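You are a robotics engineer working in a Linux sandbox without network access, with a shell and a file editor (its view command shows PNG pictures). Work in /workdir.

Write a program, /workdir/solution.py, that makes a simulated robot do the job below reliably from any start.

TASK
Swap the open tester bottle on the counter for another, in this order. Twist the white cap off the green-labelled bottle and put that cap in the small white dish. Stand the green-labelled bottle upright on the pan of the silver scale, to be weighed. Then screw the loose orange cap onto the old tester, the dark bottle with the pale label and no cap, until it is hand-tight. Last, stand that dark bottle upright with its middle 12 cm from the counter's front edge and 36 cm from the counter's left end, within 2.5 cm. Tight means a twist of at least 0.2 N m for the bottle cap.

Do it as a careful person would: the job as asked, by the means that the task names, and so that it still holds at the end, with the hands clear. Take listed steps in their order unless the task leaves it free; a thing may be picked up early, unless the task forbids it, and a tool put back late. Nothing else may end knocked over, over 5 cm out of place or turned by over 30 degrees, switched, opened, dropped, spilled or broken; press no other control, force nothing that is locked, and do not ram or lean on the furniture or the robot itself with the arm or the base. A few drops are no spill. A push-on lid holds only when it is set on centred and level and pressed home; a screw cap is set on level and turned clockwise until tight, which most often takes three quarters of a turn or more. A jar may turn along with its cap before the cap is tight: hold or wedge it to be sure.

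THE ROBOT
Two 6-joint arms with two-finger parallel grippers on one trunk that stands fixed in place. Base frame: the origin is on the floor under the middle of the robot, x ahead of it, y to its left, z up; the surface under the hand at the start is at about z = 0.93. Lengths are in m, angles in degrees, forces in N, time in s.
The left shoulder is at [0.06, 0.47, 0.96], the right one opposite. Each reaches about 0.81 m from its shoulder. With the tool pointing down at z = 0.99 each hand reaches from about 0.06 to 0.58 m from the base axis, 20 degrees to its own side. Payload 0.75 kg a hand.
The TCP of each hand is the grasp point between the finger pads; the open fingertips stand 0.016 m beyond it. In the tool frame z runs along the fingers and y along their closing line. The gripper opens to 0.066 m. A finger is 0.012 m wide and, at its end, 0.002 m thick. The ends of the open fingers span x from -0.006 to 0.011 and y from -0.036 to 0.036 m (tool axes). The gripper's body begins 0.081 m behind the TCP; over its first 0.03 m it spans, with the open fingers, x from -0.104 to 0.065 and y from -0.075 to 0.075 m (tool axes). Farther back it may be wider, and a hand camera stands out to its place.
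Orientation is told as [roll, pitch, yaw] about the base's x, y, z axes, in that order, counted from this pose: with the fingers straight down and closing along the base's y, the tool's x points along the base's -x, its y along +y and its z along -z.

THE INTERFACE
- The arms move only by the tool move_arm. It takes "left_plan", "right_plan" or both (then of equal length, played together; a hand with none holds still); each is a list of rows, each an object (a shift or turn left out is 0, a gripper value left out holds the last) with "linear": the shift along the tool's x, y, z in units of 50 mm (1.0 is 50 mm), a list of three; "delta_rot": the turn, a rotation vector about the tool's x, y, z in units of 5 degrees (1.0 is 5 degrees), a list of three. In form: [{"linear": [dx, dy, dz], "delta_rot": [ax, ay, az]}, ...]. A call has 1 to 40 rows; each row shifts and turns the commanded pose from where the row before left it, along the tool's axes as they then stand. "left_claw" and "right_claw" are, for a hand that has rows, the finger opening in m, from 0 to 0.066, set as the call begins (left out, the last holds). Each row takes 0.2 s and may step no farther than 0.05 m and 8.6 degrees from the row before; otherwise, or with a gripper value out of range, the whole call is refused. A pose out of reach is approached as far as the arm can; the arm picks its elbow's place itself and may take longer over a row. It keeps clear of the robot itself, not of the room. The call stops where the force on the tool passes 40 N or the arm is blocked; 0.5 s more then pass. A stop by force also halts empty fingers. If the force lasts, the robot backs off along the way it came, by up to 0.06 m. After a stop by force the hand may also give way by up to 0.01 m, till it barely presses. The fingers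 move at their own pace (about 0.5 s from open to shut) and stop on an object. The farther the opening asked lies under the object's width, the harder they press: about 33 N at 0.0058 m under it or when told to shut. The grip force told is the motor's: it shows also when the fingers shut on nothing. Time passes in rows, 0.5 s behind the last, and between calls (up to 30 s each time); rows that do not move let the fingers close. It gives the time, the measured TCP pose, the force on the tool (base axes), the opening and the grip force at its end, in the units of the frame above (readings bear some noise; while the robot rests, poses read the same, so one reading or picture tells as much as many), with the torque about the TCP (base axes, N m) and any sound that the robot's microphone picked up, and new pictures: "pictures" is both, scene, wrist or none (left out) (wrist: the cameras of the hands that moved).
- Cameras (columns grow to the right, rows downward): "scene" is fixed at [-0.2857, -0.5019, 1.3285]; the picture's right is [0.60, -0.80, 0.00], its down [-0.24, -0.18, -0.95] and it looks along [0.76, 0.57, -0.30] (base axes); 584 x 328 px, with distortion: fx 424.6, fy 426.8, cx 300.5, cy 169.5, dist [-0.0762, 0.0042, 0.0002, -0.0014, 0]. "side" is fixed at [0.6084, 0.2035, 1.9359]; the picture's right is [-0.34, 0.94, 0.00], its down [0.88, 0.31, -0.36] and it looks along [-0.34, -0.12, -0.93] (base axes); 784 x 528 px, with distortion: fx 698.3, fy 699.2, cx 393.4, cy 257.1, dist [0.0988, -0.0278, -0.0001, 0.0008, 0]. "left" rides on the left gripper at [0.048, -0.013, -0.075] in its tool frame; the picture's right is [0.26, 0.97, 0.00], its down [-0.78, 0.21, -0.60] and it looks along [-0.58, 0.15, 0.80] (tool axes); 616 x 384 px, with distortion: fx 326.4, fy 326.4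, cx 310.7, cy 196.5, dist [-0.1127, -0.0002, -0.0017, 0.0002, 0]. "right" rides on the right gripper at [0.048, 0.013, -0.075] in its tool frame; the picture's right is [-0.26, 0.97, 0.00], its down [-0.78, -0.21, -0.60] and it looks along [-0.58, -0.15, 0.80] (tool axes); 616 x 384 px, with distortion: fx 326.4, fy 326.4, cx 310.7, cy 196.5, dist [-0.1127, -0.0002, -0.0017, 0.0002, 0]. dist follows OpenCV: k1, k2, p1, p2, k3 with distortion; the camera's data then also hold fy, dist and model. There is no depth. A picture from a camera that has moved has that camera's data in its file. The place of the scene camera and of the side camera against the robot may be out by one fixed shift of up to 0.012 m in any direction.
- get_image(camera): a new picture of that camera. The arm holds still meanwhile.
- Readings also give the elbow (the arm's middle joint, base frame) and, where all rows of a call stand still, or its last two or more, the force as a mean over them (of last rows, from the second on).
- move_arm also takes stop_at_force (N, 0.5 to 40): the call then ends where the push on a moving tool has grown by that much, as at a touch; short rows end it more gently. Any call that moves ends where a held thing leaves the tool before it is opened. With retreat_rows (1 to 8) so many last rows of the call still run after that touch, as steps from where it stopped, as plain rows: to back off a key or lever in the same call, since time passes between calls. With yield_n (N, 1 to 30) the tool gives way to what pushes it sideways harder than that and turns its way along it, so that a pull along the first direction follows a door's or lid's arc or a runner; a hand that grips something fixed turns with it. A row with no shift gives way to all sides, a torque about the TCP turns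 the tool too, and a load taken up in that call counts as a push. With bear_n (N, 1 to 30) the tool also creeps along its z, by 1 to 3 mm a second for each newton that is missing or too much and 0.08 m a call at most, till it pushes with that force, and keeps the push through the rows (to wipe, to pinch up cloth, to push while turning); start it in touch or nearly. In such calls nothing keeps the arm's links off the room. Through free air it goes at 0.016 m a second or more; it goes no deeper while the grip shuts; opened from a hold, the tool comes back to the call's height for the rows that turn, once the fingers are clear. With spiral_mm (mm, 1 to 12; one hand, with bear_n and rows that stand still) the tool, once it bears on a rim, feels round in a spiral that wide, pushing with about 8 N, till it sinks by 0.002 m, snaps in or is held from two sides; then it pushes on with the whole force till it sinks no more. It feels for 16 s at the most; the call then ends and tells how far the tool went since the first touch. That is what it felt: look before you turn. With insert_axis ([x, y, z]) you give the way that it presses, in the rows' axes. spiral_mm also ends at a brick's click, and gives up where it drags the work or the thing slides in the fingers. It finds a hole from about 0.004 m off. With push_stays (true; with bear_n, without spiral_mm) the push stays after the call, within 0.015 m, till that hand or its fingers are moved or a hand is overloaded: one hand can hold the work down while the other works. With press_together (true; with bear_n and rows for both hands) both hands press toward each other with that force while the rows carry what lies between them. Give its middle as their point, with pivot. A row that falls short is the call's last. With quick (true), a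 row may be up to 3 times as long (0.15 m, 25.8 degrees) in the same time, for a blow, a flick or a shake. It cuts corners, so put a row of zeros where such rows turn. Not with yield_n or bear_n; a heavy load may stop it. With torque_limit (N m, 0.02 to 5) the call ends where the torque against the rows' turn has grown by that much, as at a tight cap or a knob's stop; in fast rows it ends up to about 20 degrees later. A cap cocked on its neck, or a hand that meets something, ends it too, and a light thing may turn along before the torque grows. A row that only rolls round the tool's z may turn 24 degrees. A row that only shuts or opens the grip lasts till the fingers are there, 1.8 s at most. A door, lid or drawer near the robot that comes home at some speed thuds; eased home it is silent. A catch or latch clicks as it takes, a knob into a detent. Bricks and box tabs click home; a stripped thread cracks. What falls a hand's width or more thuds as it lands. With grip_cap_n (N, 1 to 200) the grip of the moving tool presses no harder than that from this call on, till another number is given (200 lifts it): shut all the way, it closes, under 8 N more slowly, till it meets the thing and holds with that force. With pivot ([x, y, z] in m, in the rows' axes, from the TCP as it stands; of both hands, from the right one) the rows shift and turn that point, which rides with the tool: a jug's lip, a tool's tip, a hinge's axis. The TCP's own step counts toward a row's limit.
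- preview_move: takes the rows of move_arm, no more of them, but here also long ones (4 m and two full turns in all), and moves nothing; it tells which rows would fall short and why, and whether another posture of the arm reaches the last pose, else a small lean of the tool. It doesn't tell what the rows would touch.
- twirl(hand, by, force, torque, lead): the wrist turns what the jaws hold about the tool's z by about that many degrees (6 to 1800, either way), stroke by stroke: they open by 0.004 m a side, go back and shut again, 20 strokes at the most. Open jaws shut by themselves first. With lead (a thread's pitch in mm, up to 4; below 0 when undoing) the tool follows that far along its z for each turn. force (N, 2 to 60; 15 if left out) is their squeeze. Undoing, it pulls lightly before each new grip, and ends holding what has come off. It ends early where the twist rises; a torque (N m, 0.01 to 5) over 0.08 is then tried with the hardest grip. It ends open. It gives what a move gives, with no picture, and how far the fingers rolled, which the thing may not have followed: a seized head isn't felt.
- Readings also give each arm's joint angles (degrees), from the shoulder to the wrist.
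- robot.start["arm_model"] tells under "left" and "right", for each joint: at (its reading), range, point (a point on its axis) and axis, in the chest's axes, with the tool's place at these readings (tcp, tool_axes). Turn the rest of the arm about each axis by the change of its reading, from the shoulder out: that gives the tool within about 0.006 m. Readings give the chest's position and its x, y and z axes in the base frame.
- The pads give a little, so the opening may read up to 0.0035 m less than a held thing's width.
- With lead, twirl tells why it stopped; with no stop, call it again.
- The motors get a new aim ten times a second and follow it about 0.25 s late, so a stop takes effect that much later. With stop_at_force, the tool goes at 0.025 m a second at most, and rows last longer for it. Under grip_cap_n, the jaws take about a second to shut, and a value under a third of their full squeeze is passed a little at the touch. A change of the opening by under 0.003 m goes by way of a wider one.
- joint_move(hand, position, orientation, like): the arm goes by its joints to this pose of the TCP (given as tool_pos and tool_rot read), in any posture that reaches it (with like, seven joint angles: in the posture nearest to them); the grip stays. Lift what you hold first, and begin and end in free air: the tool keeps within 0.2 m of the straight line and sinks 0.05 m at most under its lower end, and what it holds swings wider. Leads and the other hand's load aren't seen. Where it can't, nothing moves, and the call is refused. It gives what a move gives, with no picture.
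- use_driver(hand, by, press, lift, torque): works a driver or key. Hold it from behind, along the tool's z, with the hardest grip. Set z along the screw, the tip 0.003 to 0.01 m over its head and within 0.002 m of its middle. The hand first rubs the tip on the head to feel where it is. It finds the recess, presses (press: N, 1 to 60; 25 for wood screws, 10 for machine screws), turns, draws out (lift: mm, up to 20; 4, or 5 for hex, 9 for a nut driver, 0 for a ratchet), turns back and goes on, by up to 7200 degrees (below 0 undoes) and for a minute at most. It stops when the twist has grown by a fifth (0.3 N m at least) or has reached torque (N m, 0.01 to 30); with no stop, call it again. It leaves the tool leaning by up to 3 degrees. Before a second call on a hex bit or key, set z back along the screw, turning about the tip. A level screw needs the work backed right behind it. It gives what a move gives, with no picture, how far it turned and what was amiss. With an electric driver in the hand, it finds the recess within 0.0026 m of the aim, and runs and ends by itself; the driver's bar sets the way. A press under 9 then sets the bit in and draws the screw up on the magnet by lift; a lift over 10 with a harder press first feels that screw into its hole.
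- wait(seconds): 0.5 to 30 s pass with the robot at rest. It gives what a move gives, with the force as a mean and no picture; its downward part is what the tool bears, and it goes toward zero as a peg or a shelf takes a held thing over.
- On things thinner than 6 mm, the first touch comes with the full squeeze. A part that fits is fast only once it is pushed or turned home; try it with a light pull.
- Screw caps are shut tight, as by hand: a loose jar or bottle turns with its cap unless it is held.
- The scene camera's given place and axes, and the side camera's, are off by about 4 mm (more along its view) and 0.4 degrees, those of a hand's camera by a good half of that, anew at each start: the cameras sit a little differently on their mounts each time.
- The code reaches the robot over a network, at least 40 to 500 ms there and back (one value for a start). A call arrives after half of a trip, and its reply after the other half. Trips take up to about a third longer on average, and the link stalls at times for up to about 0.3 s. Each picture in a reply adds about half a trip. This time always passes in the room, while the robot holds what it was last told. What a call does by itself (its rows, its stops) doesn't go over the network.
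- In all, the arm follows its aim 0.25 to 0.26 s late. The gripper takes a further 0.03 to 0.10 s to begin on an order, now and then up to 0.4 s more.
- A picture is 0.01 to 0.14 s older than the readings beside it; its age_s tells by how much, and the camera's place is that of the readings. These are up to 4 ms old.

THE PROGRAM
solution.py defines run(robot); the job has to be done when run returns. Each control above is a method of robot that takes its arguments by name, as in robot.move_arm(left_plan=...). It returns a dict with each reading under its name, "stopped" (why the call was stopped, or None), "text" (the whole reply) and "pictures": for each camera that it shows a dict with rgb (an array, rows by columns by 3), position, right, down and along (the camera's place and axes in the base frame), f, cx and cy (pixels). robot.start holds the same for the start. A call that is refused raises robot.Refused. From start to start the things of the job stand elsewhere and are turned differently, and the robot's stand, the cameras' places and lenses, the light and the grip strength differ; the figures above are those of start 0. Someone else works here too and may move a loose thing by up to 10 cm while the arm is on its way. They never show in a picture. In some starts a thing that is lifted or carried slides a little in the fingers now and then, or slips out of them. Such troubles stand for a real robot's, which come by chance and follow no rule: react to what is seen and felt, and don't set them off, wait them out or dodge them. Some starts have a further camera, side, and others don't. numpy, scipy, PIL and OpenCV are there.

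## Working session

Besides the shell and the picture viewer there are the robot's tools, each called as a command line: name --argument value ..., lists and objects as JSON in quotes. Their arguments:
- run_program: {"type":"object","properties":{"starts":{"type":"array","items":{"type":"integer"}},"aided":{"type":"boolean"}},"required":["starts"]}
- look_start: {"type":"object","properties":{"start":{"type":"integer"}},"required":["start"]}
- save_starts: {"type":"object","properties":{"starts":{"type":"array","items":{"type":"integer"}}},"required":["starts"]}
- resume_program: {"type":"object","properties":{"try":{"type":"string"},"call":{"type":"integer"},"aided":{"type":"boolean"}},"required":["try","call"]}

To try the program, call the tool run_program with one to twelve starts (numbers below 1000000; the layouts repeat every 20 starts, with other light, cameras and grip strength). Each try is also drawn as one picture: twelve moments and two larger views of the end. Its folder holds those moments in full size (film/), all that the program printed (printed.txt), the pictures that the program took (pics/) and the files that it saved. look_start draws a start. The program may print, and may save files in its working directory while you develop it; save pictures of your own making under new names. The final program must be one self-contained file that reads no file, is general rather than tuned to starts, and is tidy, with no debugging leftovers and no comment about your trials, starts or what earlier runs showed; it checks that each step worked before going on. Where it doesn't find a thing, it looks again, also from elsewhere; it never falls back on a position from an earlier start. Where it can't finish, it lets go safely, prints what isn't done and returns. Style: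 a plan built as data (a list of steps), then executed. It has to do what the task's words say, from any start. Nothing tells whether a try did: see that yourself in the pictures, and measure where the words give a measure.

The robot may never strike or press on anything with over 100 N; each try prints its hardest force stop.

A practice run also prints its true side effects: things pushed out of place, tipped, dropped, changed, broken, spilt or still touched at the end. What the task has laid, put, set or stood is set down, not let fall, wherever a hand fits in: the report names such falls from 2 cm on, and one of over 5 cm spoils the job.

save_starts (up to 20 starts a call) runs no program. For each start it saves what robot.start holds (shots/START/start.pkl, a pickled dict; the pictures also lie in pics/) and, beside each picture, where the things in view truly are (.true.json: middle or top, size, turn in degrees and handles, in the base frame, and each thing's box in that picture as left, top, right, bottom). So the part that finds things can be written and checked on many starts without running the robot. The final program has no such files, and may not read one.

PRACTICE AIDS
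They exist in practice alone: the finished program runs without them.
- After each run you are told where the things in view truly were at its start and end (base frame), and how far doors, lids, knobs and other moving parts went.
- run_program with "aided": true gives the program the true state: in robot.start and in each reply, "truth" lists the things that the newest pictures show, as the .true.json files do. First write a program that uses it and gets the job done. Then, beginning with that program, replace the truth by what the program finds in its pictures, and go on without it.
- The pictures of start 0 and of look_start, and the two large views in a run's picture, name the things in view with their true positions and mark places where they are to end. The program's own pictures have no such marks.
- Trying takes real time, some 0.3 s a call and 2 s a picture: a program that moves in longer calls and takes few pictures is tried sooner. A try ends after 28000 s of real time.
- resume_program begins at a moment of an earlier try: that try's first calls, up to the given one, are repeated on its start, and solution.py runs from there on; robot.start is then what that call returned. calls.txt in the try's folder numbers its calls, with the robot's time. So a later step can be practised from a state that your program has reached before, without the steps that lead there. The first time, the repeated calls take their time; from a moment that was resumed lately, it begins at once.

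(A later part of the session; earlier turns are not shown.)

View /workdir/v/all_scene.png

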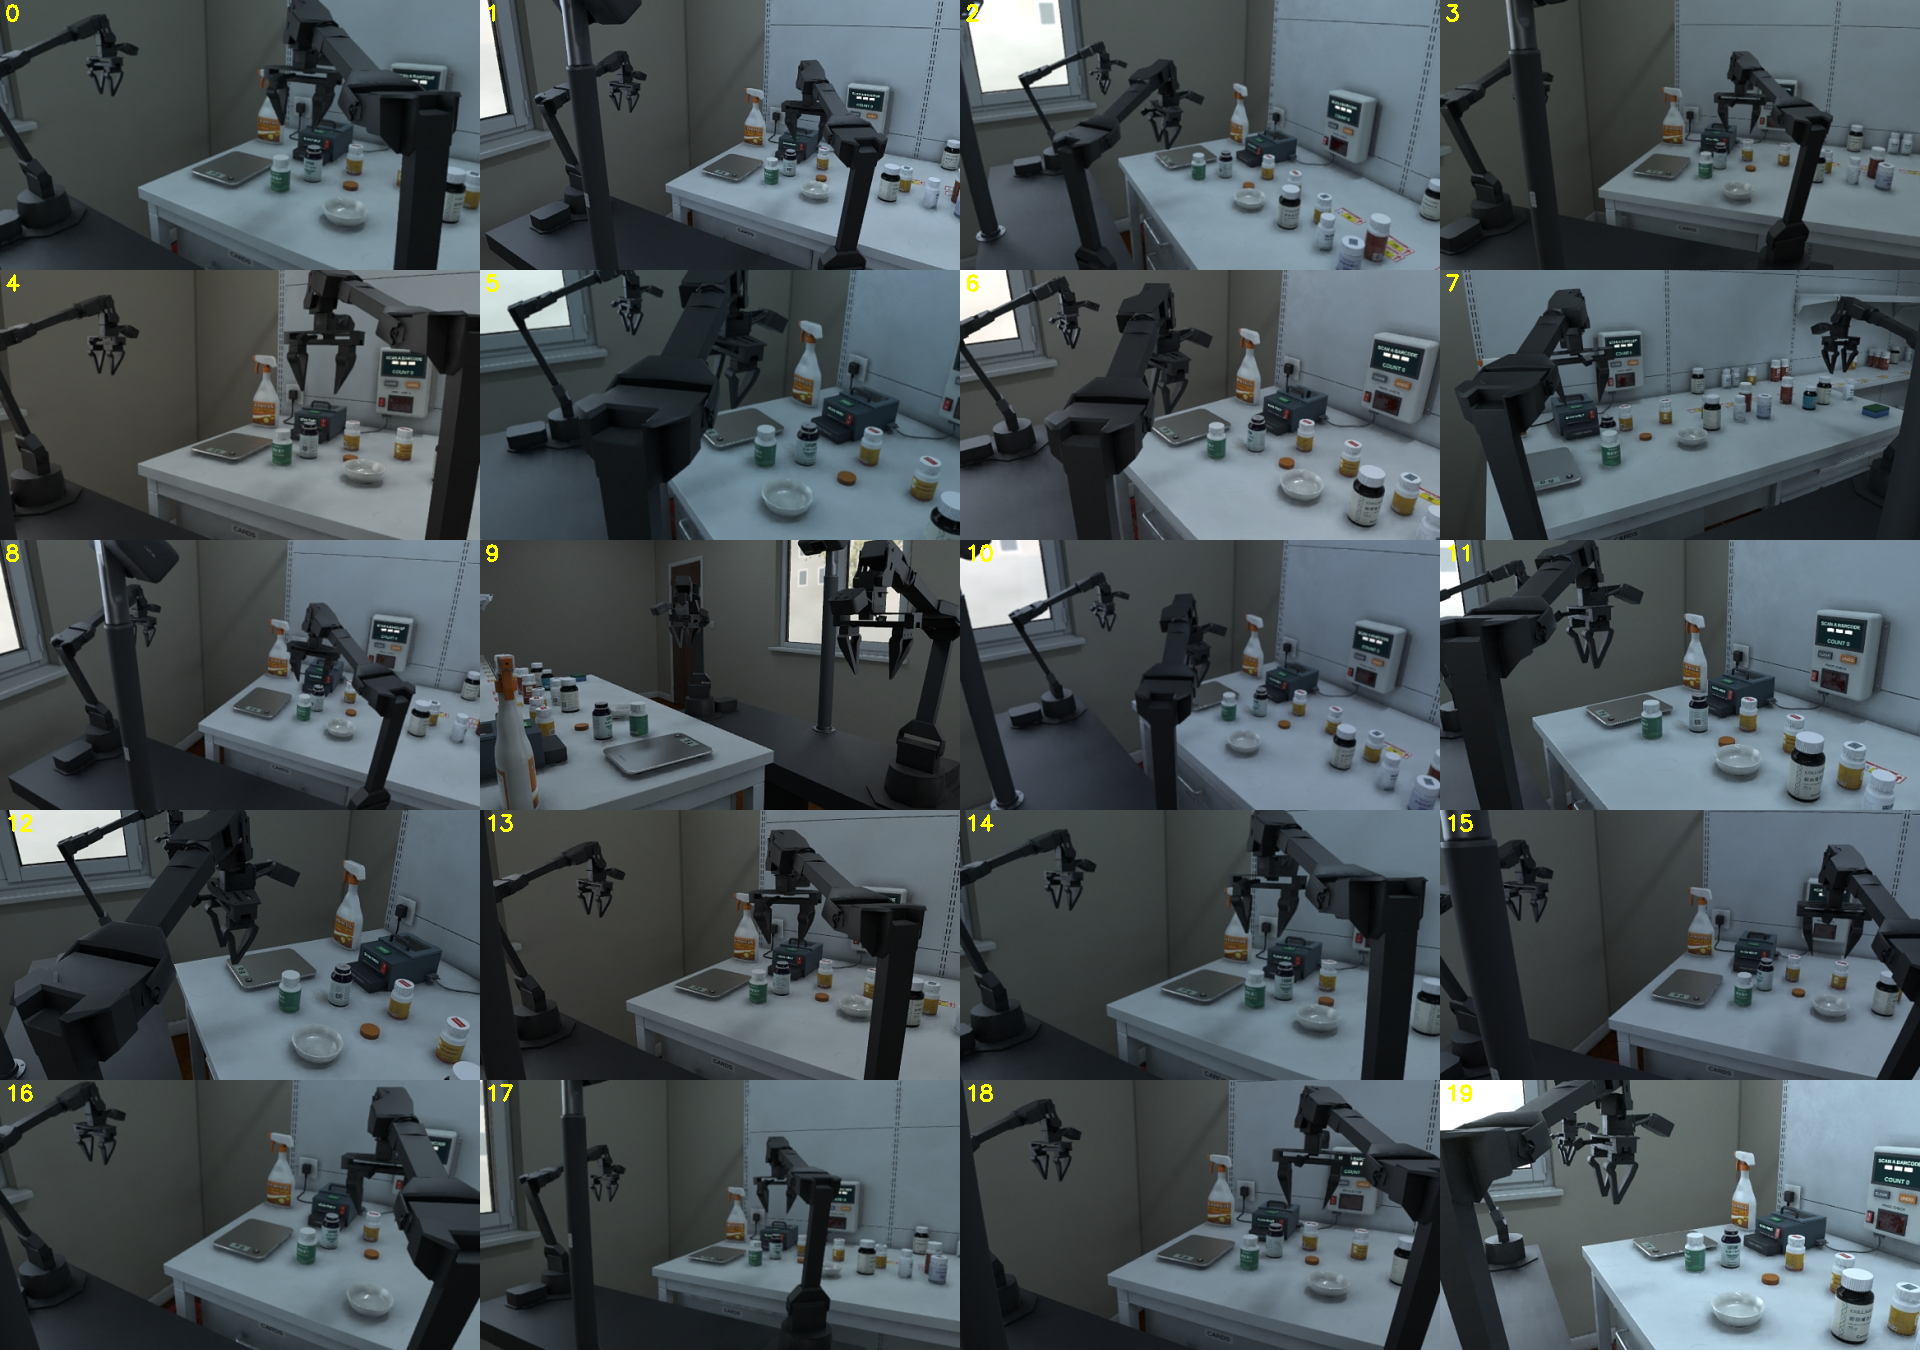

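View /workdir/v/all_side.png

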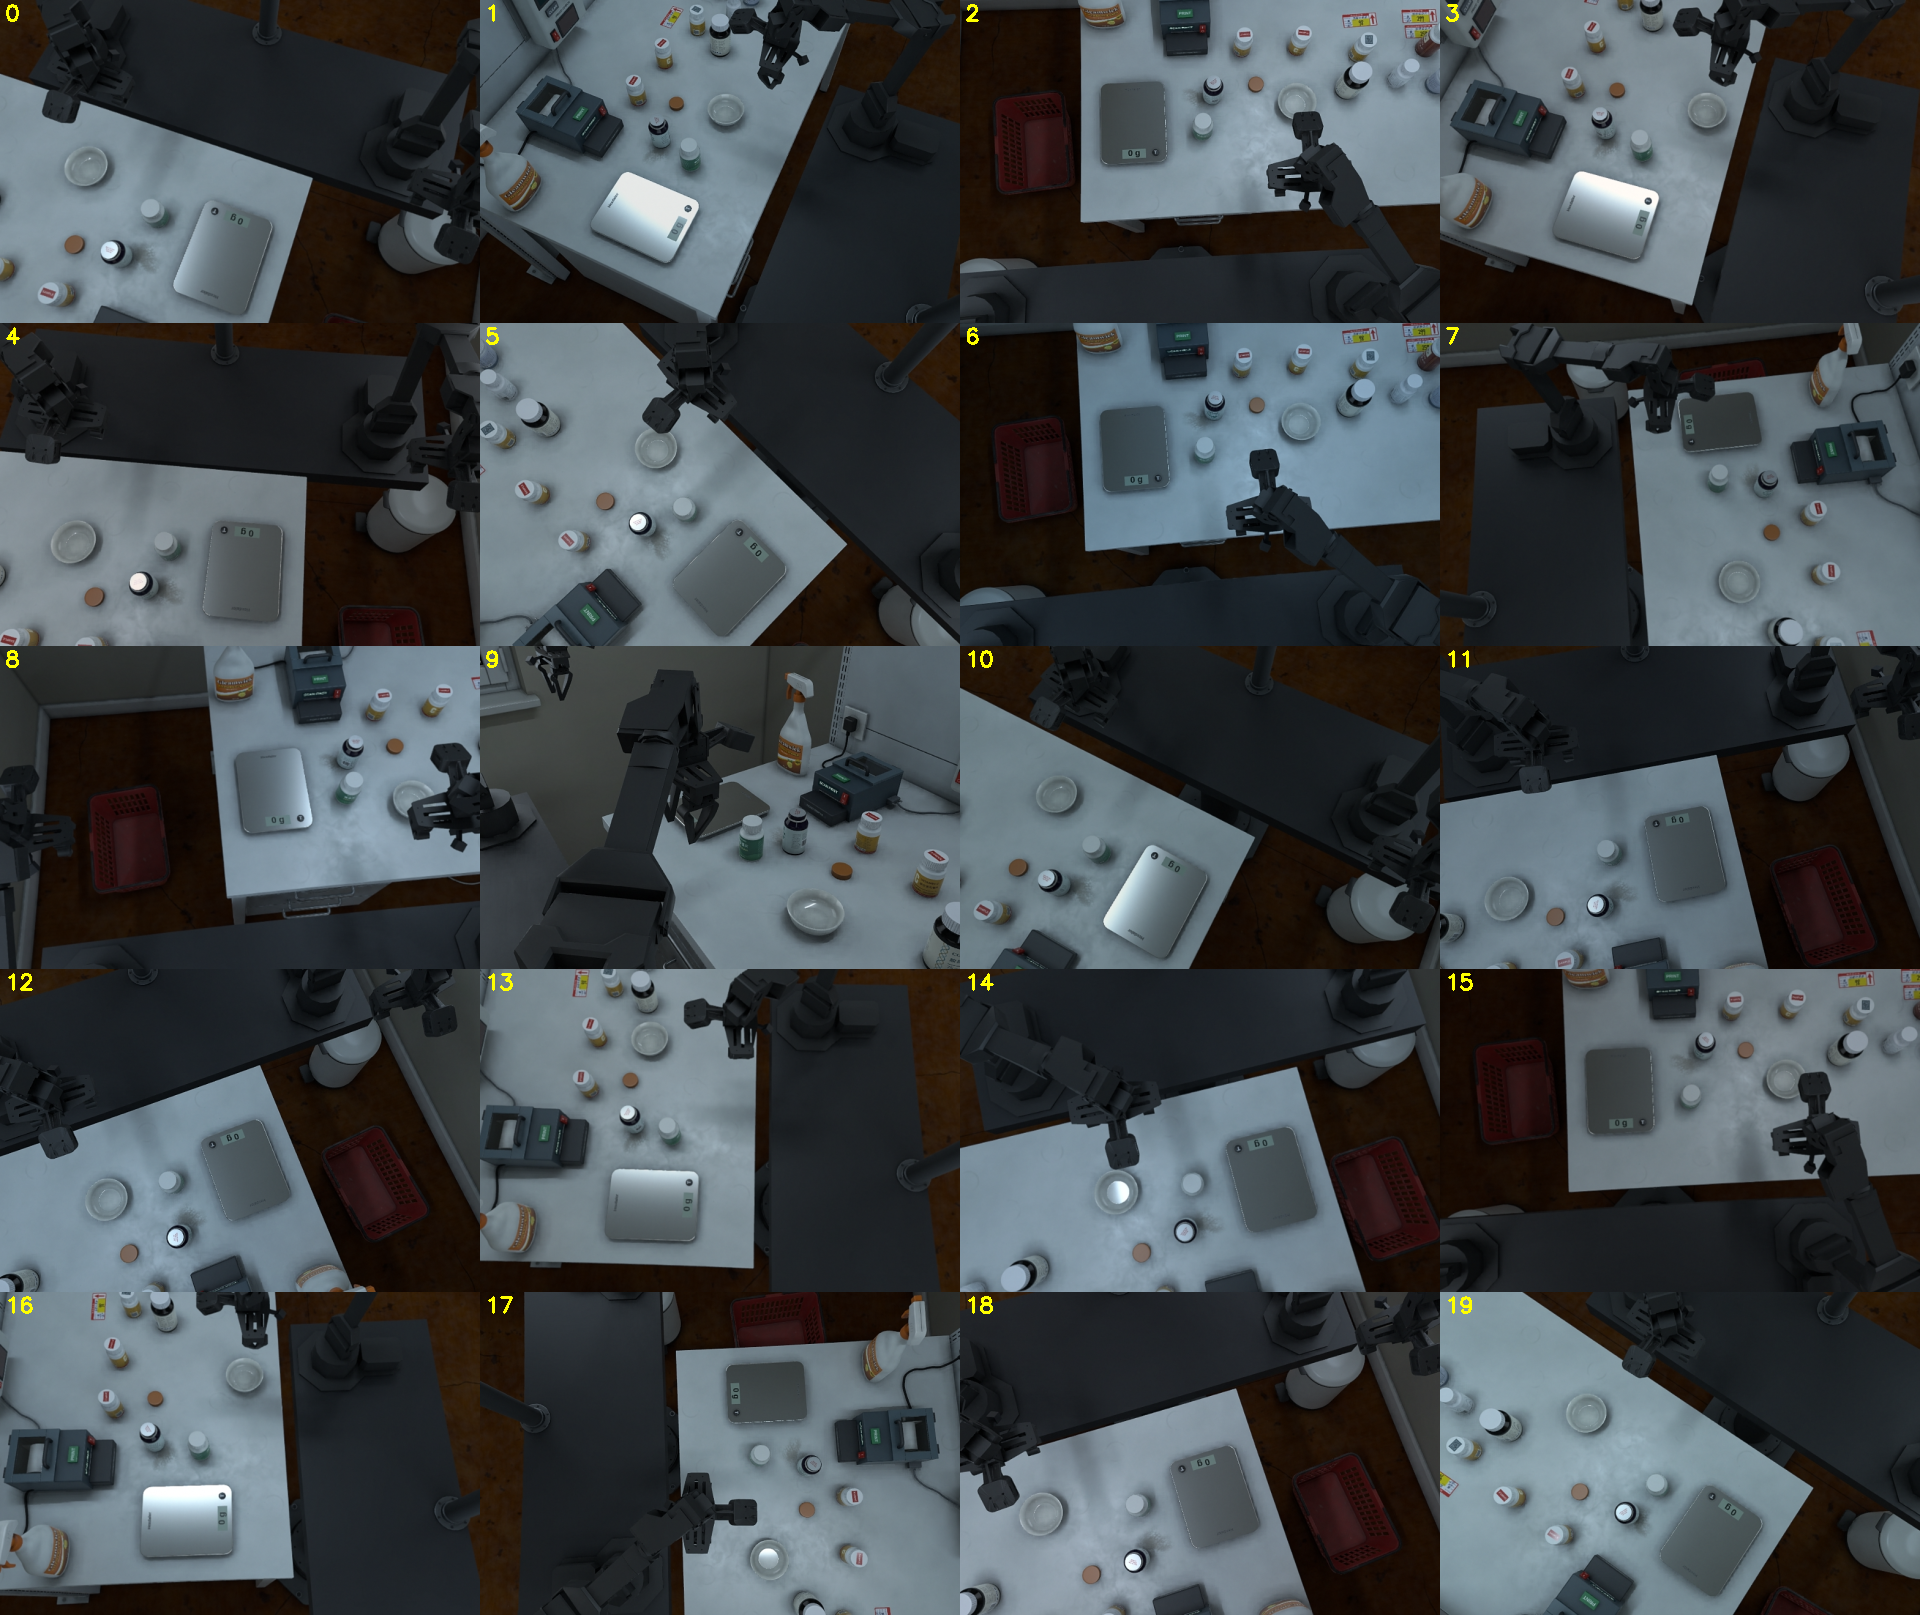

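View /workdir/v/all_right.png

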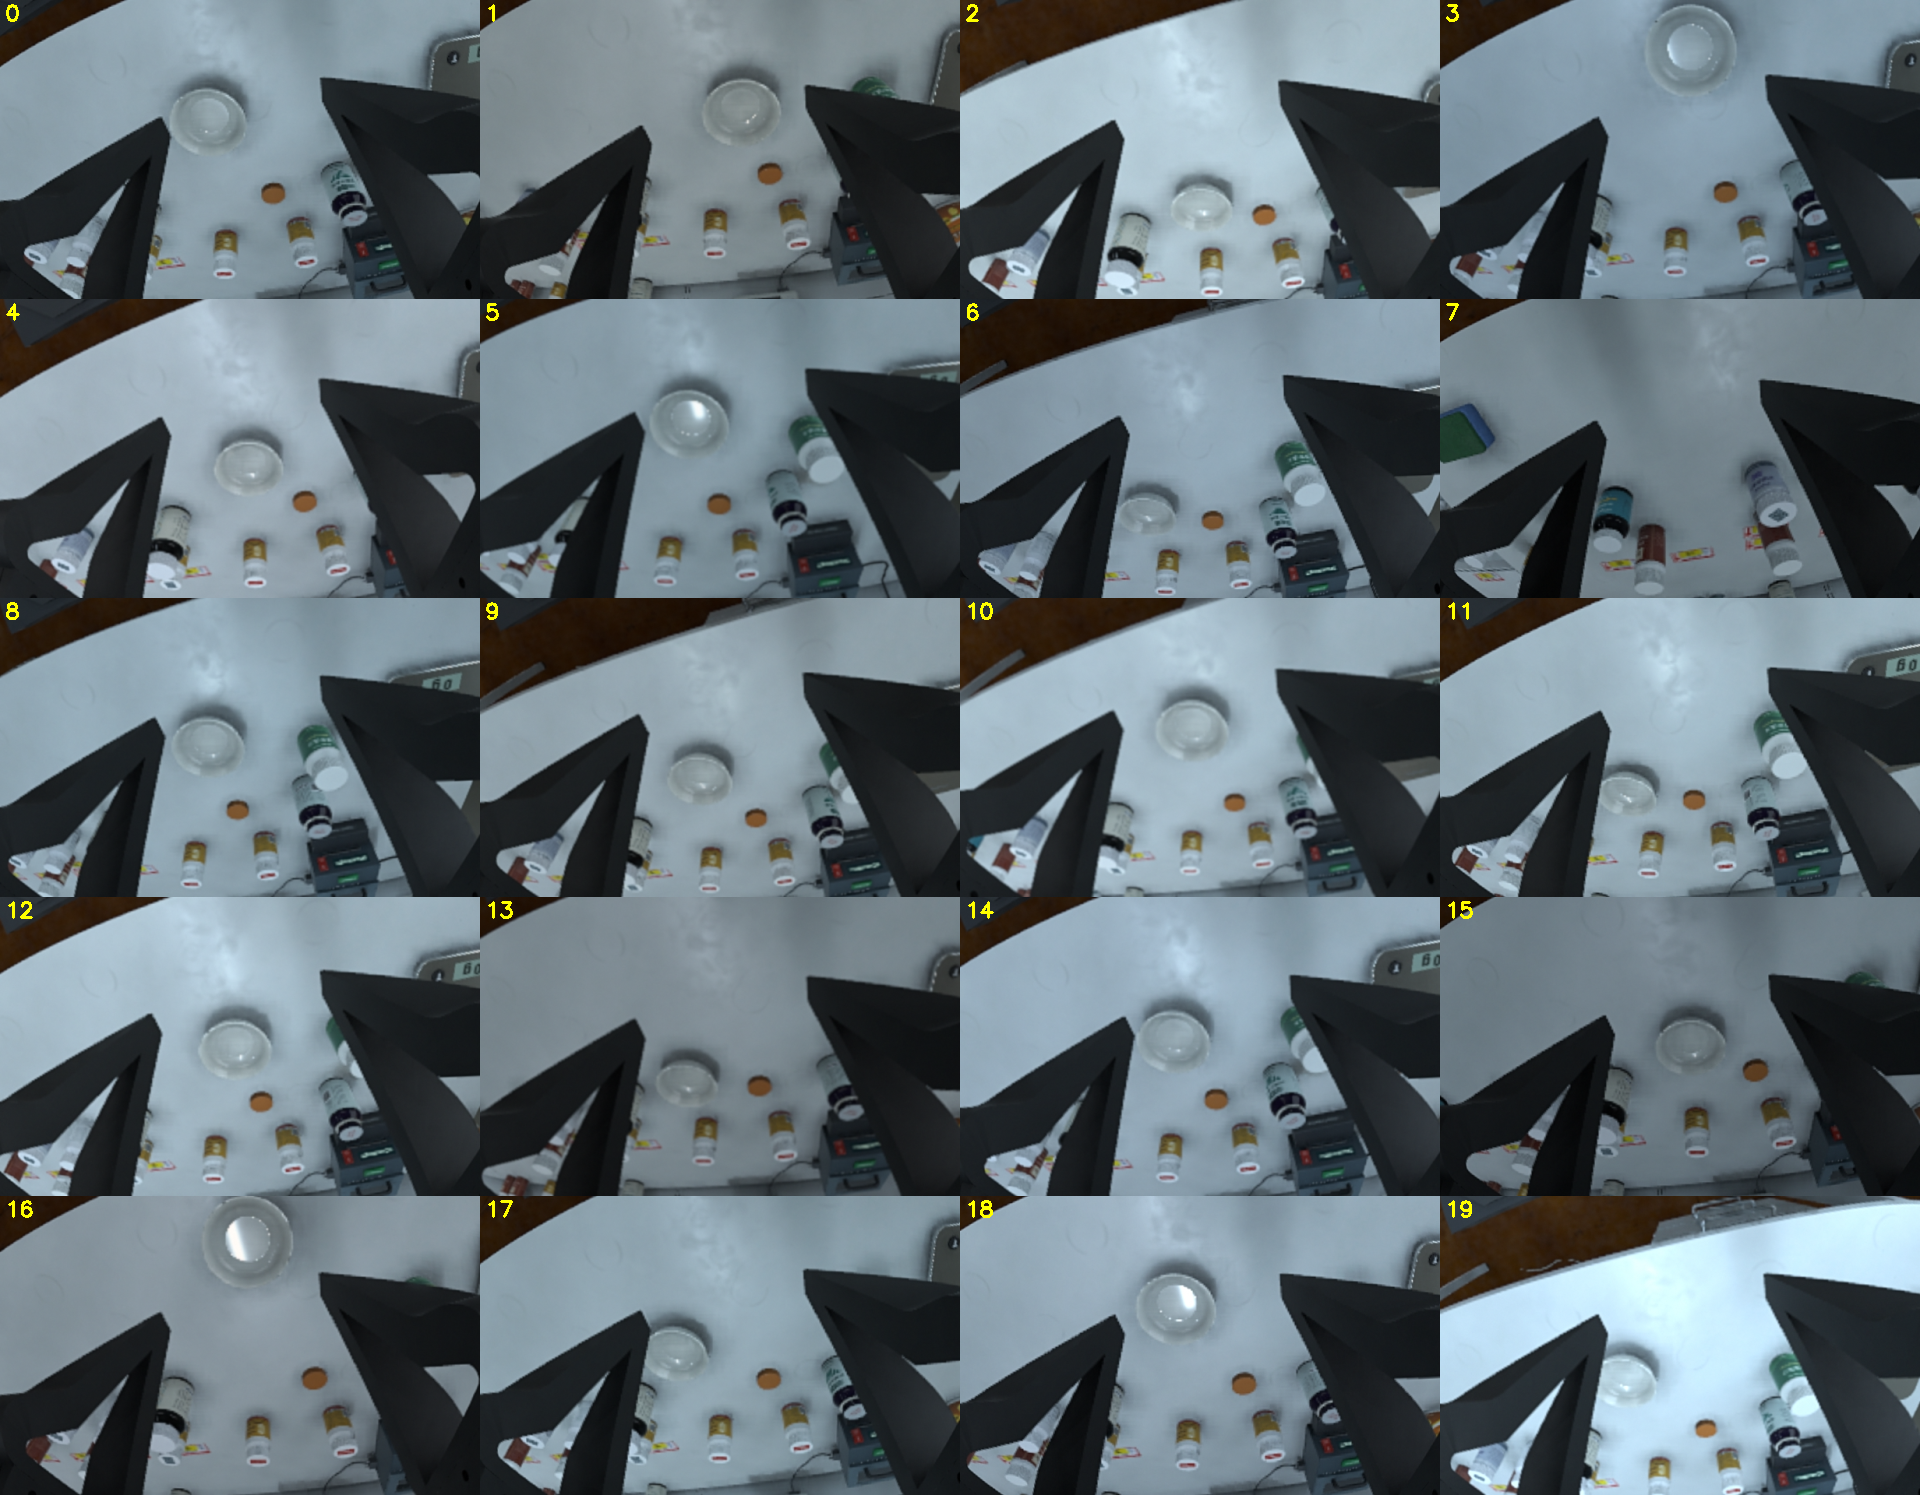

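```bash
cd /workdir; python3 -c "
import pickle,numpy as np,cv2
def g(i,c): return pickle.load(open(f'shots/{i}/start.pkl','rb'))['pictures'][c]['rgb'][:,:,::-1]
def gam(im): return (255*(im/255.)**0.6).astype(np.uint8)
a=g(9,'side');print(a.shape)
A=cv2.resize(gam(a[100:500,280:760]),None,fx=2,fy=2,interpolation=cv2.INTER_CUBIC)
b=g(11,'scene');print(b.shape)
B=cv2.resize(gam(b[0:300,60:420]),(960,800),interpolation=cv2.INTER_CUBIC)
cv2.imwrite('v/a.png',np.hstack([A,B]))
for i in range(20):
    s=pickle.load(open(f'shots/{i}/start.pkl','rb'))
    print(i,[(c,p['rgb'].shape[:2],p['f'],p['model'],p['dist'][0]) for c,p in s['pictures'].items()])
"
```

```text
(528, 784, 3)
(328, 584, 3)
0 [('scene', (328, 584), 424.6, 'radial', np.float64(-0.0762)), ('right', (384, 616), 326.4, 'radial', np.float64(-0.1127)), ('left', (384, 616), 326.4, 'radial', np.float64(-0.1127)), ('side', (528, 784), 698.3, 'radial', np.float64(0.0988))]
1 [('scene', (328, 584), 424.6, 'radial', np.float64(-0.0762)), ('right', (384, 616), 326.4, 'radial', np.float64(-0.1127)), ('left', (384, 616), 326.4, 'radial', np.float64(-0.1127)), ('side', (528, 784), 711.1, 'radial', np.float64(0.0988))]
2 [('scene', (328, 584), 424.6, 'radial', np.float64(-0.0762)), ('right', (384, 616), 326.4, 'radial', np.float64(-0.1127)), ('left', (384, 616), 326.4, 'radial', np.float64(-0.1127)), ('side', (528, 784), 711.1, 'radial', np.float64(0.0988))]
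3 [('scene', (328, 584), 424.6, 'radial', np.float64(-0.0762)), ('right', (384, 616), 326.4, 'radial', np.float64(-0.1127)), ('left', (384, 616), 326.4, 'radial', np.float64(-0.1127)), ('side', (528, 784), 711.1, 'radial', np.float64(0.0988))]
4 [('scene', (328, 584), 424.6, 'radial', np.float64(-0.0762)), ('right', (384, 616), 326.4, 'radial', np.float64(-0.1127)), ('left', (384, 616), 326.4, 'radial', np.float64(-0.1127)), ('side', (528, 784), 697.4, 'radial', np.float64(0.0988))]
5 [('scene', (328, 584), 424.6, 'radial', np.float64(-0.0762)), ('right', (384, 616), 326.4, 'radial', np.float64(-0.1127)), ('left', (384, 616), 326.4, 'radial', np.float64(-0.1127)), ('side', (528, 784), 711.1, 'radial', np.float64(0.0988))]
6 [('scene', (328, 584), 424.6, 'radial', np.float64(-0.0762)), ('right', (384, 616), 326.4, 'radial', np.float64(-0.1127)), ('left', (384, 616), 326.4, 'radial', np.float64(-0.1127)), ('side', (528, 784), 711.1, 'radial', np.float64(0.0988))]
7 [('scene', (328, 584), 424.6, 'radial', np.float64(-0.0762)), ('right', (384, 616), 326.4, 'radial', np.float64(-0.1127)), ('left', (384, 616), 326.4, 'radial', np.float64(-0.1127)), ('side', (528, 784), 711.1, 'radial', np.float64(0.0988))]
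8 [('scene', (328, 584), 424.6, 'radial', np.float64(-0.0762)), ('right', (384, 616), 326.4, 'radial', np.float64(-0.1127)), ('left', (384, 616), 326.4, 'radial', np.float64(-0.1127)), ('side', (528, 784), 711.1, 'radial', np.float64(0.0988))]
9 [('scene', (328, 584), 424.6, 'radial', np.float64(-0.0762)), ('right', (384, 616), 326.4, 'radial', np.float64(-0.1127)), ('left', (384, 616), 326.4, 'radial', np.float64(-0.1127)), ('side', (528, 784), 711.1, 'radial', np.float64(0.0988))]
10 [('scene', (328, 584), 424.6, 'radial', np.float64(-0.0762)), ('right', (384, 616), 326.4, 'radial', np.float64(-0.1127)), ('left', (384, 616), 326.4, 'radial', np.float64(-0.1127)), ('side', (528, 784), 688.1, 'radial', np.float64(0.0988))]
11 [('scene', (328, 584), 424.6, 'radial', np.float64(-0.0762)), ('right', (384, 616), 326.4, 'radial', np.float64(-0.1127)), ('left', (384, 616), 326.4, 'radial', np.float64(-0.1127)), ('side', (528, 784), 711.1, 'radial', np.float64(0.0988))]
12 [('scene', (328, 584), 424.6, 'radial', np.float64(-0.0762)), ('right', (384, 616), 326.4, 'radial', np.float64(-0.1127)), ('left', (384, 616), 326.4, 'radial', np.float64(-0.1127)), ('side', (528, 784), 659.4, 'radial', np.float64(0.0988))]
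13 [('scene', (328, 584), 424.6, 'radial', np.float64(-0.0762)), ('right', (384, 616), 326.4, 'radial', np.float64(-0.1127)), ('left', (384, 616), 326.4, 'radial', np.float64(-0.1127)), ('side', (528, 784), 711.1, 'radial', np.float64(0.0988))]
14 [('scene', (328, 584), 424.6, 'radial', np.float64(-0.0762)), ('right', (384, 616), 326.4, 'radial', np.float64(-0.1127)), ('left', (384, 616), 326.4, 'radial', np.float64(-0.1127)), ('side', (528, 784), 706.7, 'radial', np.float64(0.0988))]
15 [('scene', (328, 584), 424.6, 'radial', np.float64(-0.0762)), ('right', (384, 616), 326.4, 'radial', np.float64(-0.1127)), ('left', (384, 616), 326.4, 'radial', np.float64(-0.1127)), ('side', (528, 784), 711.1, 'radial', np.float64(0.0988))]
16 [('scene', (328, 584), 424.6, 'radial', np.float64(-0.0762)), ('right', (384, 616), 326.4, 'radial', np.float64(-0.1127)), ('left', (384, 616), 326.4, 'radial', np.float64(-0.1127)), ('side', (528, 784), 711.1, 'radial', np.float64(0.0988))]
17 [('scene', (328, 584), 424.6, 'radial', np.float64(-0.0762)), ('right', (384, 616), 326.4, 'radial', np.float64(-0.1127)), ('left', (384, 616), 326.4, 'radial', np.float64(-0.1127)), ('side', (528, 784), 643.2, 'radial', np.float64(0.0988))]
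18 [('scene', (328, 584), 424.6, 'radial', np.float64(-0.0762)), ('right', (384, 616), 326.4, 'radial', np.float64(-0.1127)), ('left', (384, 616), 326.4, 'radial', np.float64(-0.1127)), ('side', (528, 784), 699.9, 'radial', np.float64(0.0988))]
19 [('scene', (328, 584), 424.6, 'radial', np.float64(-0.0762)), ('right', (384, 616), 326.4, 'radial', np.float64(-0.1127)), ('left', (384, 616), 326.4, 'radial', np.float64(-0.1127)), ('side', (528, 784), 711.1, 'radial', np.float64(0.0988))]
```

View /workdir/v/a.png

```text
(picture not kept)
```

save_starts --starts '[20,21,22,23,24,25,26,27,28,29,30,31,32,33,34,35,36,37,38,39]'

```text
shots/20: start.pkl, pics/000_scene.true.json, pics/000_right.true.json, pics/000_left.true.json, pics/000_side.true.json
shots/21: start.pkl, pics/000_scene.true.json, pics/000_right.true.json, pics/000_left.true.json, pics/000_side.true.json
shots/22: start.pkl, pics/000_scene.true.json, pics/000_right.true.json, pics/000_left.true.json, pics/000_side.true.json
shots/23: start.pkl, pics/000_scene.true.json, pics/000_right.true.json, pics/000_left.true.json, pics/000_side.true.json
shots/24: start.pkl, pics/000_scene.true.json, pics/000_right.true.json, pics/000_left.true.json, pics/000_side.true.json
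shots/25: start.pkl, pics/000_scene.true.json, pics/000_right.true.json, pics/000_left.true.json, pics/000_side.true.json
shots/26: start.pkl, pics/000_scene.true.json, pics/000_right.true.json, pics/000_left.true.json, pics/000_side.true.json
shots/27: start.pkl, pics/000_scene.true.json, pics/000_right.true.json, pics/000_left.true.json, pics/000_side.true.json
shots/28: start.pkl, pics/000_scene.true.json, pics/000_right.true.json, pics/000_left.true.json, pics/000_side.true.json
shots/29: start.pkl, pics/000_scene.true.json, pics/000_right.true.json, pics/000_left.true.json, pics/000_side.true.json
shots/30: start.pkl, pics/000_scene.true.json, pics/000_right.true.json, pics/000_left.true.json, pics/000_side.true.json
shots/31: start.pkl, pics/000_scene.true.json, pics/000_right.true.json, pics/000_left.true.json, pics/000_side.true.json
shots/32: start.pkl, pics/000_scene.true.json, pics/000_right.true.json, pics/000_left.true.json, pics/000_side.true.json
shots/33: start.pkl, pics/000_scene.true.json, pics/000_right.true.json, pics/000_left.true.json, pics/000_side.true.json
shots/34: start.pkl, pics/000_scene.true.json, pics/000_right.true.json, pics/000_left.true.json, pics/000_side.true.json
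shots/35: start.pkl, pics/000_scene.true.json, pics/000_right.true.json, pics/000_left.true.json, pics/000_side.true.json
shots/36: start.pkl, pics/000_scene.true.json, pics/000_right.true.json, pics/000_left.true.json, pics/000_side.true.json
shots/37: start.pkl, pics/000_scene.true.json, pics/000_right.true.json, pics/000_left.true.json, pics/000_side.true.json
shots/38: start.pkl, pics/000_scene.true.json, pics/000_right.true.json, pics/000_left.true.json, pics/000_side.true.json
shots/39: start.pkl, pics/000_scene.true.json, pics/000_right.true.json, pics/000_left.true.json, pics/000_side.true.json
```

```bash
cd /workdir; mkdir -p dev; cat > dev/lib.py <<'EOF'
import pickle,json,glob,numpy as np,cv2
from scipy.spatial.transform import Rotation as Rot
from scipy.optimize import least_squares
np.set_printoptions(precision=4,suppress=True,linewidth=170)
def load(i): return pickle.load(open(f'/workdir/shots/{i}/start.pkl','rb'))
def truth(i,c): return json.load(open(f'/workdir/shots/{i}/pics/000_{c}.true.json'))['things']
def camR(p):
    R=np.array([p['right'],p['down'],p['along']],float).T
    u,_,v=np.linalg.svd(R); return u@v
def proj(p,X,R=None,t=None):
    R=camR(p) if R is None else R; t=np.array(p['position']) if t is None else t
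    c=(np.asarray(X,float)-t)@R
    x,y=c[...,0]/c[...,2],c[...,1]/c[...,2]
    k1,k2,p1,p2,k3=p['dist']; r2=x*x+y*y; s=1+k1*r2+k2*r2*r2+k3*r2**3
    xd=x*s+2*p1*x*y+p2*(r2+2*x*x); yd=y*s+p1*(r2+2*y*y)+2*p2*x*y
    return np.stack([p['f']*xd+p['cx'],p['fy']*yd+p['cy']],-1)
def ray(p,uv):
    K=np.array([[p['f'],0,p['cx']],[0,p['fy'],p['cy']],[0,0,1]])
    n=cv2.undistortPointsIter(np.asarray(uv,float).reshape(-1,1,2),K,np.array(p['dist']),None,None,(3,50,1e-9)).reshape(-1,2)
    return np.c_[n,np.ones(len(n))]
def onz(p,uv,z):
    d=ray(p,uv)@camR(p).T; t=np.array(p['position'])
    return t+d*((z-t[2])/d[:,2])[:,None]
A=np.linspace(0,2*np.pi,48,endpoint=False)
def ring(c,r,z): return np.c_[c[0]+r*np.cos(A),c[1]+r*np.sin(A),np.full(len(A),z)]
def gam(im,g=0.6): return (255*(im/255.)**g).astype(np.uint8)
EOF
python3 -c "
import sys;sys.path.insert(0,'dev')
from lib import *
for i in range(20,40):
    s=load(i); T={}
    for c in s['pictures']:
        for t in truth(i,c): T[t['name'],tuple(t.get('centre',t.get('top')))]=t
    print(i,list(s['pictures']),s['pictures']['scene']['position'],s['pictures']['scene']['f'],s['pictures']['scene']['rgb'].shape,s['pictures']['right']['f'],[k[1][:2] for k in sorted(T) if k[0] in('lutein bottle','spirulina bottle','sample dish')])
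for i in [0,5,8,9]:
  for c in ['right','side']:
    p=load(i)['pictures'][c]
    for t in truth(i,c):
        if t['name']=='bottle cap' and 'box' in t:
            r=t['size'][0]/2; z0,z1=t['foot_top_z']
            uv=proj(p,np.r_[ring(t['centre'],r,z0),ring(t['centre'],r,z1)])
            print(i,c,t['centre'],t['box'],np.r_[uv.min(0),uv.max(0)].round(1))
"
```

```text
20 ['scene', 'right', 'left', 'side'] [ 0.0035 -1.0488  1.4866] 424.6 (328, 584, 3) 326.4 [(0.56, -0.1), (0.396, -0.262), (0.45, -0.06)]
21 ['scene', 'right', 'left', 'side'] [-0.3457 -0.422   1.3552] 424.6 (328, 584, 3) 326.4 [(0.552, -0.138), (0.429, -0.285), (0.45, -0.11)]
22 ['scene', 'right', 'left', 'side'] [ 0.058  -0.8266  1.4033] 424.6 (328, 584, 3) 326.4 [(0.596, -0.142), (0.557, -0.359), (0.5, -0.11)]
23 ['scene', 'right', 'left', 'side'] [-0.1408 -0.9805  1.5545] 424.6 (328, 584, 3) 326.4 [(0.559, -0.19), (0.32, -0.306), (0.45, -0.16)]
24 ['scene', 'right', 'left', 'side'] [-0.2725 -0.5614  1.2554] 424.6 (328, 584, 3) 326.4 [(0.541, -0.097), (0.455, -0.277), (0.45, -0.06)]
25 ['scene', 'right', 'left', 'side'] [-0.3159 -0.3909  1.438 ] 424.6 (328, 584, 3) 326.4 [(0.542, -0.151), (0.397, -0.266), (0.45, -0.11)]
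26 ['scene', 'right', 'left', 'side'] [-0.0988  0.8189  1.2544] 424.6 (328, 584, 3) 326.4 [(0.615, -0.146), (0.556, -0.363), (0.5, -0.11)]
27 ['scene', 'right', 'left', 'side'] [-0.3612  0.5869  1.3263] 424.6 (328, 584, 3) 326.4 [(0.571, 0.211), (0.464, -0.026), (0.45, 0.24)]
28 ['scene', 'right', 'left', 'side'] [-0.322  -0.5199  1.2559] 424.6 (328, 584, 3) 326.4 [(0.545, -0.181), (0.409, -0.31), (0.45, -0.16)]
29 ['scene', 'right', 'left', 'side'] [-0.324  -0.5194  1.2398] 424.6 (328, 584, 3) 326.4 [(0.592, -0.145), (0.482, -0.323), (0.5, -0.11)]
30 ['scene', 'right', 'left', 'side'] [-0.3169 -0.4208  1.2979] 424.6 (328, 584, 3) 326.4 [(0.61, -0.15), (0.425, -0.279), (0.5, -0.11)]
31 ['scene', 'right', 'left', 'side'] [-0.4187 -0.5105  1.3393] 424.6 (328, 584, 3) 326.4 [(0.571, -0.198), (0.508, -0.41), (0.45, -0.16)]
32 ['scene', 'right', 'left', 'side'] [-0.3904 -0.3863  1.2567] 424.6 (328, 584, 3) 326.4 [(0.576, -0.131), (0.432, -0.268), (0.45, -0.11)]
33 ['scene', 'right', 'left', 'side'] [ 0.0738 -0.8176  1.3724] 424.6 (328, 584, 3) 326.4 [(0.547, -0.087), (0.524, -0.325), (0.45, -0.06)]
34 ['scene', 'right', 'left', 'side'] [-0.3994 -0.3851  1.2802] 424.6 (328, 584, 3) 326.4 [(0.545, -0.149), (0.424, -0.284), (0.45, -0.11)]
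35 ['scene', 'right', 'left', 'side'] [ 0.2747 -0.9256  1.2985] 424.6 (328, 584, 3) 326.4 [(0.576, -0.202), (0.483, -0.403), (0.45, -0.16)]
36 ['scene', 'right', 'left', 'side'] [-0.1044 -0.7213  1.2954] 424.6 (328, 584, 3) 326.4 [(0.567, -0.185), (0.329, -0.362), (0.45, -0.16)]
37 ['scene', 'right', 'left', 'side'] [-0.0538 -0.8005  1.4317] 424.6 (328, 584, 3) 326.4 [(0.578, -0.194), (0.458, -0.432), (0.45, -0.16)]
38 ['scene', 'right', 'left', 'side'] [-0.0178 -1.0706  1.5802] 424.6 (328, 584, 3) 326.4 [(0.57, -0.145), (0.401, -0.332), (0.45, -0.11)]
39 ['scene', 'right', 'left', 'side'] [-0.2767 -1.0193  1.3923] 424.6 (328, 584, 3) 326.4 [(0.595, -0.13), (0.453, -0.36), (0.5, -0.11)]
0 right [0.57, -0.21, 0.936] [336, 236, 366, 264] [334.4 234.2 365.7 262.6]
0 right [0.675, -0.18, 1.008] [376, 319, 410, 345] [373.7 320.3 405.4 346.4]
0 right [0.67, -0.33, 1.008] [274, 335, 304, 359] [269.2 333.5 298.5 357.9]
0 side [0.45, -0.06, 1.013] [229, 325, 262, 358] [231.9 325.6 265.2 358.7]
0 side [0.57, -0.21, 0.936] [105, 384, 139, 415] [107.7 384.9 141.3 416.2]
0 side [0.675, -0.18, 1.008] [61, 461, 102, 498] [ 64.3 461.9 104.2 498. ]
0 side [0.67, -0.33, 1.008] [-21, 418, -5, 452] [-43.4 418.4  -1.3 453.7]
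5 right [0.45, -0.11, 1.013] [419, 192, 467, 238] [433.5 180.  484.2 227.1]
5 right [0.57, -0.26, 0.936] [292, 250, 322, 277] [312.2 244.  342.3 271.3]
5 right [0.545, -0.5, 1.036] [86, 312, 113, 346] [118.6 314.  162.3 349. ]
5 right [0.675, -0.23, 1.008] [329, 337, 358, 363] [351.1 327.9 381.5 353. ]
5 right [0.67, -0.38, 1.008] [223, 345, 255, 371] [249.8 339.5 278.7 362.9]
5 side [0.45, -0.11, 1.013] [315, 285, 347, 317] [309.4 282.7 341.  314.6]
5 side [0.57, -0.26, 0.936] [190, 277, 220, 306] [183.6 275.5 214.5 304.8]
5 side [0.545, -0.5, 1.036] [58, 123, 102, 163] [ 50.8 120.9  95.2 161.1]
5 side [0.675, -0.23, 1.008] [128, 338, 163, 371] [121.  337.5 156.9 369.5]
5 side [0.67, -0.38, 1.008] [56, 256, 93, 289] [ 49.5 255.1  86.4 287.1]
8 right [0.45, -0.16, 1.013] [400, 206, 448, 249] [408.9 203.  456.2 247.1]
8 right [0.57, -0.31, 0.936] [292, 259, 320, 286] [298.4 257.3 327.4 283.2]
8 right [0.675, -0.28, 1.008] [329, 339, 358, 363] [336.3 337.8 365.2 361.6]
8 side [0.45, -0.16, 1.013] [562, 205, 594, 236] [561.1 205.4 593.2 236.7]
8 side [0.57, -0.31, 0.936] [630, 151, 659, 177] [629.9 151.8 659.1 178.5]
8 side [0.675, -0.28, 1.008] [610, 70, 641, 98] [609.8  70.4 640.1  98.9]
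9 right [0.5, -0.11, 1.013] [460, 230, 486, 266] [447.  227.  492.3 267.3]
9 right [0.62, -0.26, 0.936] [341, 270, 368, 295] [330.6 272.2 358.7 296.5]
9 right [0.595, -0.5, 1.036] [184, 341, 205, 371] [153.1 339.6 192.8 370.9]
9 side [0.5, -0.11, 1.013] [428, 276, 462, 306] [429.4 276.6 462.3 307. ]
9 side [0.62, -0.26, 0.936] [573, 353, 609, 383] [575.2 354.8 611.  385. ]
9 side [0.595, -0.5, 1.036] [753, 417, 809, 475] [758.4 420.3 828.1 479. ]
```

```bash
cd /workdir; cat > dev/xbase.py <<'EOF'
import numpy as np, pickle, time
from scipy.spatial.transform import Rotation as Rot
np.set_printoptions(precision=4,suppress=True,linewidth=170)
R0=np.diag([-1.,1,-1])
SH={'left':np.array([.06,.47,.96]),'right':np.array([.06,-.47,.96])}
LOG=[]
def rec(name,args,r):
    LOG.append((name,args,r))
def dump():
    pickle.dump(LOG,open('log.pkl','wb'))
def pose(r,h):
    return np.array(r[h+'_tool_pos']),Rot.from_euler('xyz',r[h+'_tool_rot'],degrees=True).as_matrix()@R0
def orient(h,p,tilt,spin=0):
    az=np.arctan2(p[1]-SH[h][1],p[0]-SH[h][0])
    return Rot.from_euler('z',az).as_matrix()@Rot.from_euler('y',-tilt,degrees=True).as_matrix()@R0@Rot.from_euler('z',spin,degrees=True).as_matrix()
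def rows(p0,Ra,p1,Rb,step=.03,ang=7):
    rv=Rot.from_matrix(Ra.T@Rb).as_rotvec()
    n=int(max(1,np.ceil(np.linalg.norm(p1-p0)/step),np.ceil(np.degrees(np.linalg.norm(rv))/ang)))
    out=[]
    for i in range(n):
        R=Ra@Rot.from_rotvec(rv*i/n).as_matrix()
        out.append({'linear':(R.T@(p1-p0)/n/.05).tolist(),'delta_rot':(np.degrees(rv)/n/5).tolist()})
    return out
Z={'linear':[0,0,0],'delta_rot':[0,0,0]}
class X:
    def __init__(s,robot):
        s.robot=robot; s.r=robot.start; rec('start',{},s.r)
        s.cmd={h:pose(s.r,h) for h in SH}
    def call(s,name,**k):
        s.r=getattr(s.robot,name)(**k); rec(name,k,s.r); return s.r
    def go(s,h,p,R,still=2,step=.03,frm='cmd',**k):
        p=np.array(p,float)
        a=s.cmd[h] if frm=='cmd' else pose(s.r,h)
        pl=rows(*a,p,R,step)+[Z]*still
        while len(pl)>40:
            s.call('move_arm',**{h+'_plan':pl[:36]}); pl=pl[36:]
        s.call('move_arm',**{h+'_plan':pl},**k)
        s.cmd[h]=(p,R)
        q,Q=pose(s.r,h)
        print(h,'t',s.r['t'],'aim',p,'err mm',((q-p)*1e3).round(1),'deg',Rot.from_matrix(Q@R.T).as_rotvec(degrees=True).round(1),s.r['stopped'],'F',s.r[h+'_ft_force'],'M',s.r[h+'_moment'],s.r[h+'_joint angles'],s.r[h+'_gripper_width'])
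        return s.r
EOF
cat dev/xbase.py > solution.py; cat >> solution.py <<'EOF'
def run(robot):
    x=X(robot)
    try:
        T={t['name']:t for t in robot.start['truth']}
        g=np.array(T['spirulina bottle']['centre'])
        h='right'
        for i in range(3): x.go(h,*x.cmd[h])
        print(x.r['text'])
        for p,t,sp in [((.33,-.2,1.15),0,0),((.36,-.2,1.12),10,0),((.36,-.2,1.12),10,30),((.36,-.2,1.12),10,-30),((.36,-.2,1.12),10,0),
                       ((.42,-.15,1.12),20,0),((.42,-.25,1.08),0,0),((.42,-.25,1.08),0,60),((.42,-.25,1.08),0,-60),((.42,-.25,1.08),0,0),((.35,-.12,1.08),0,0),((.35,-.12,1.0),0,0),((.35,-.12,1.08),0,0),
                       ((.35,-.25,1.12),40,0),((.38,-.22,1.08),60,0),((.42,-.15,1.08),75,0),((.3,-.4,1.17),0,0)]:
            x.go(h,p,orient(h,p,t,sp),pictures='wrist')
        x.call('get_image',camera='scene'); x.call('get_image',camera='side')
        h='left'
        for p,t,sp in [((.36,.2,1.15),0,0),((.36,.1,1.15),10,0),((.36,.1,1.15),10,30),((.36,.1,1.15),10,-30),((.4,.0,1.12),30,0),((.38,.0,1.1),50,0),((.38,.02,1.08),70,0),((.38,.02,1.04),75,0),
                      ((.38,.02,1.04),75,20),((.38,.02,1.04),75,-20),((.38,.02,1.04),75,0),((.33,-.1,1.04),75,0),((.33,-.1,1.1),50,0),((.36,.2,1.15),0,0)]:
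            x.go(h,p,orient(h,p,t,sp),pictures='wrist')
    finally: dump()
EOF
```

```text
(no output)
```

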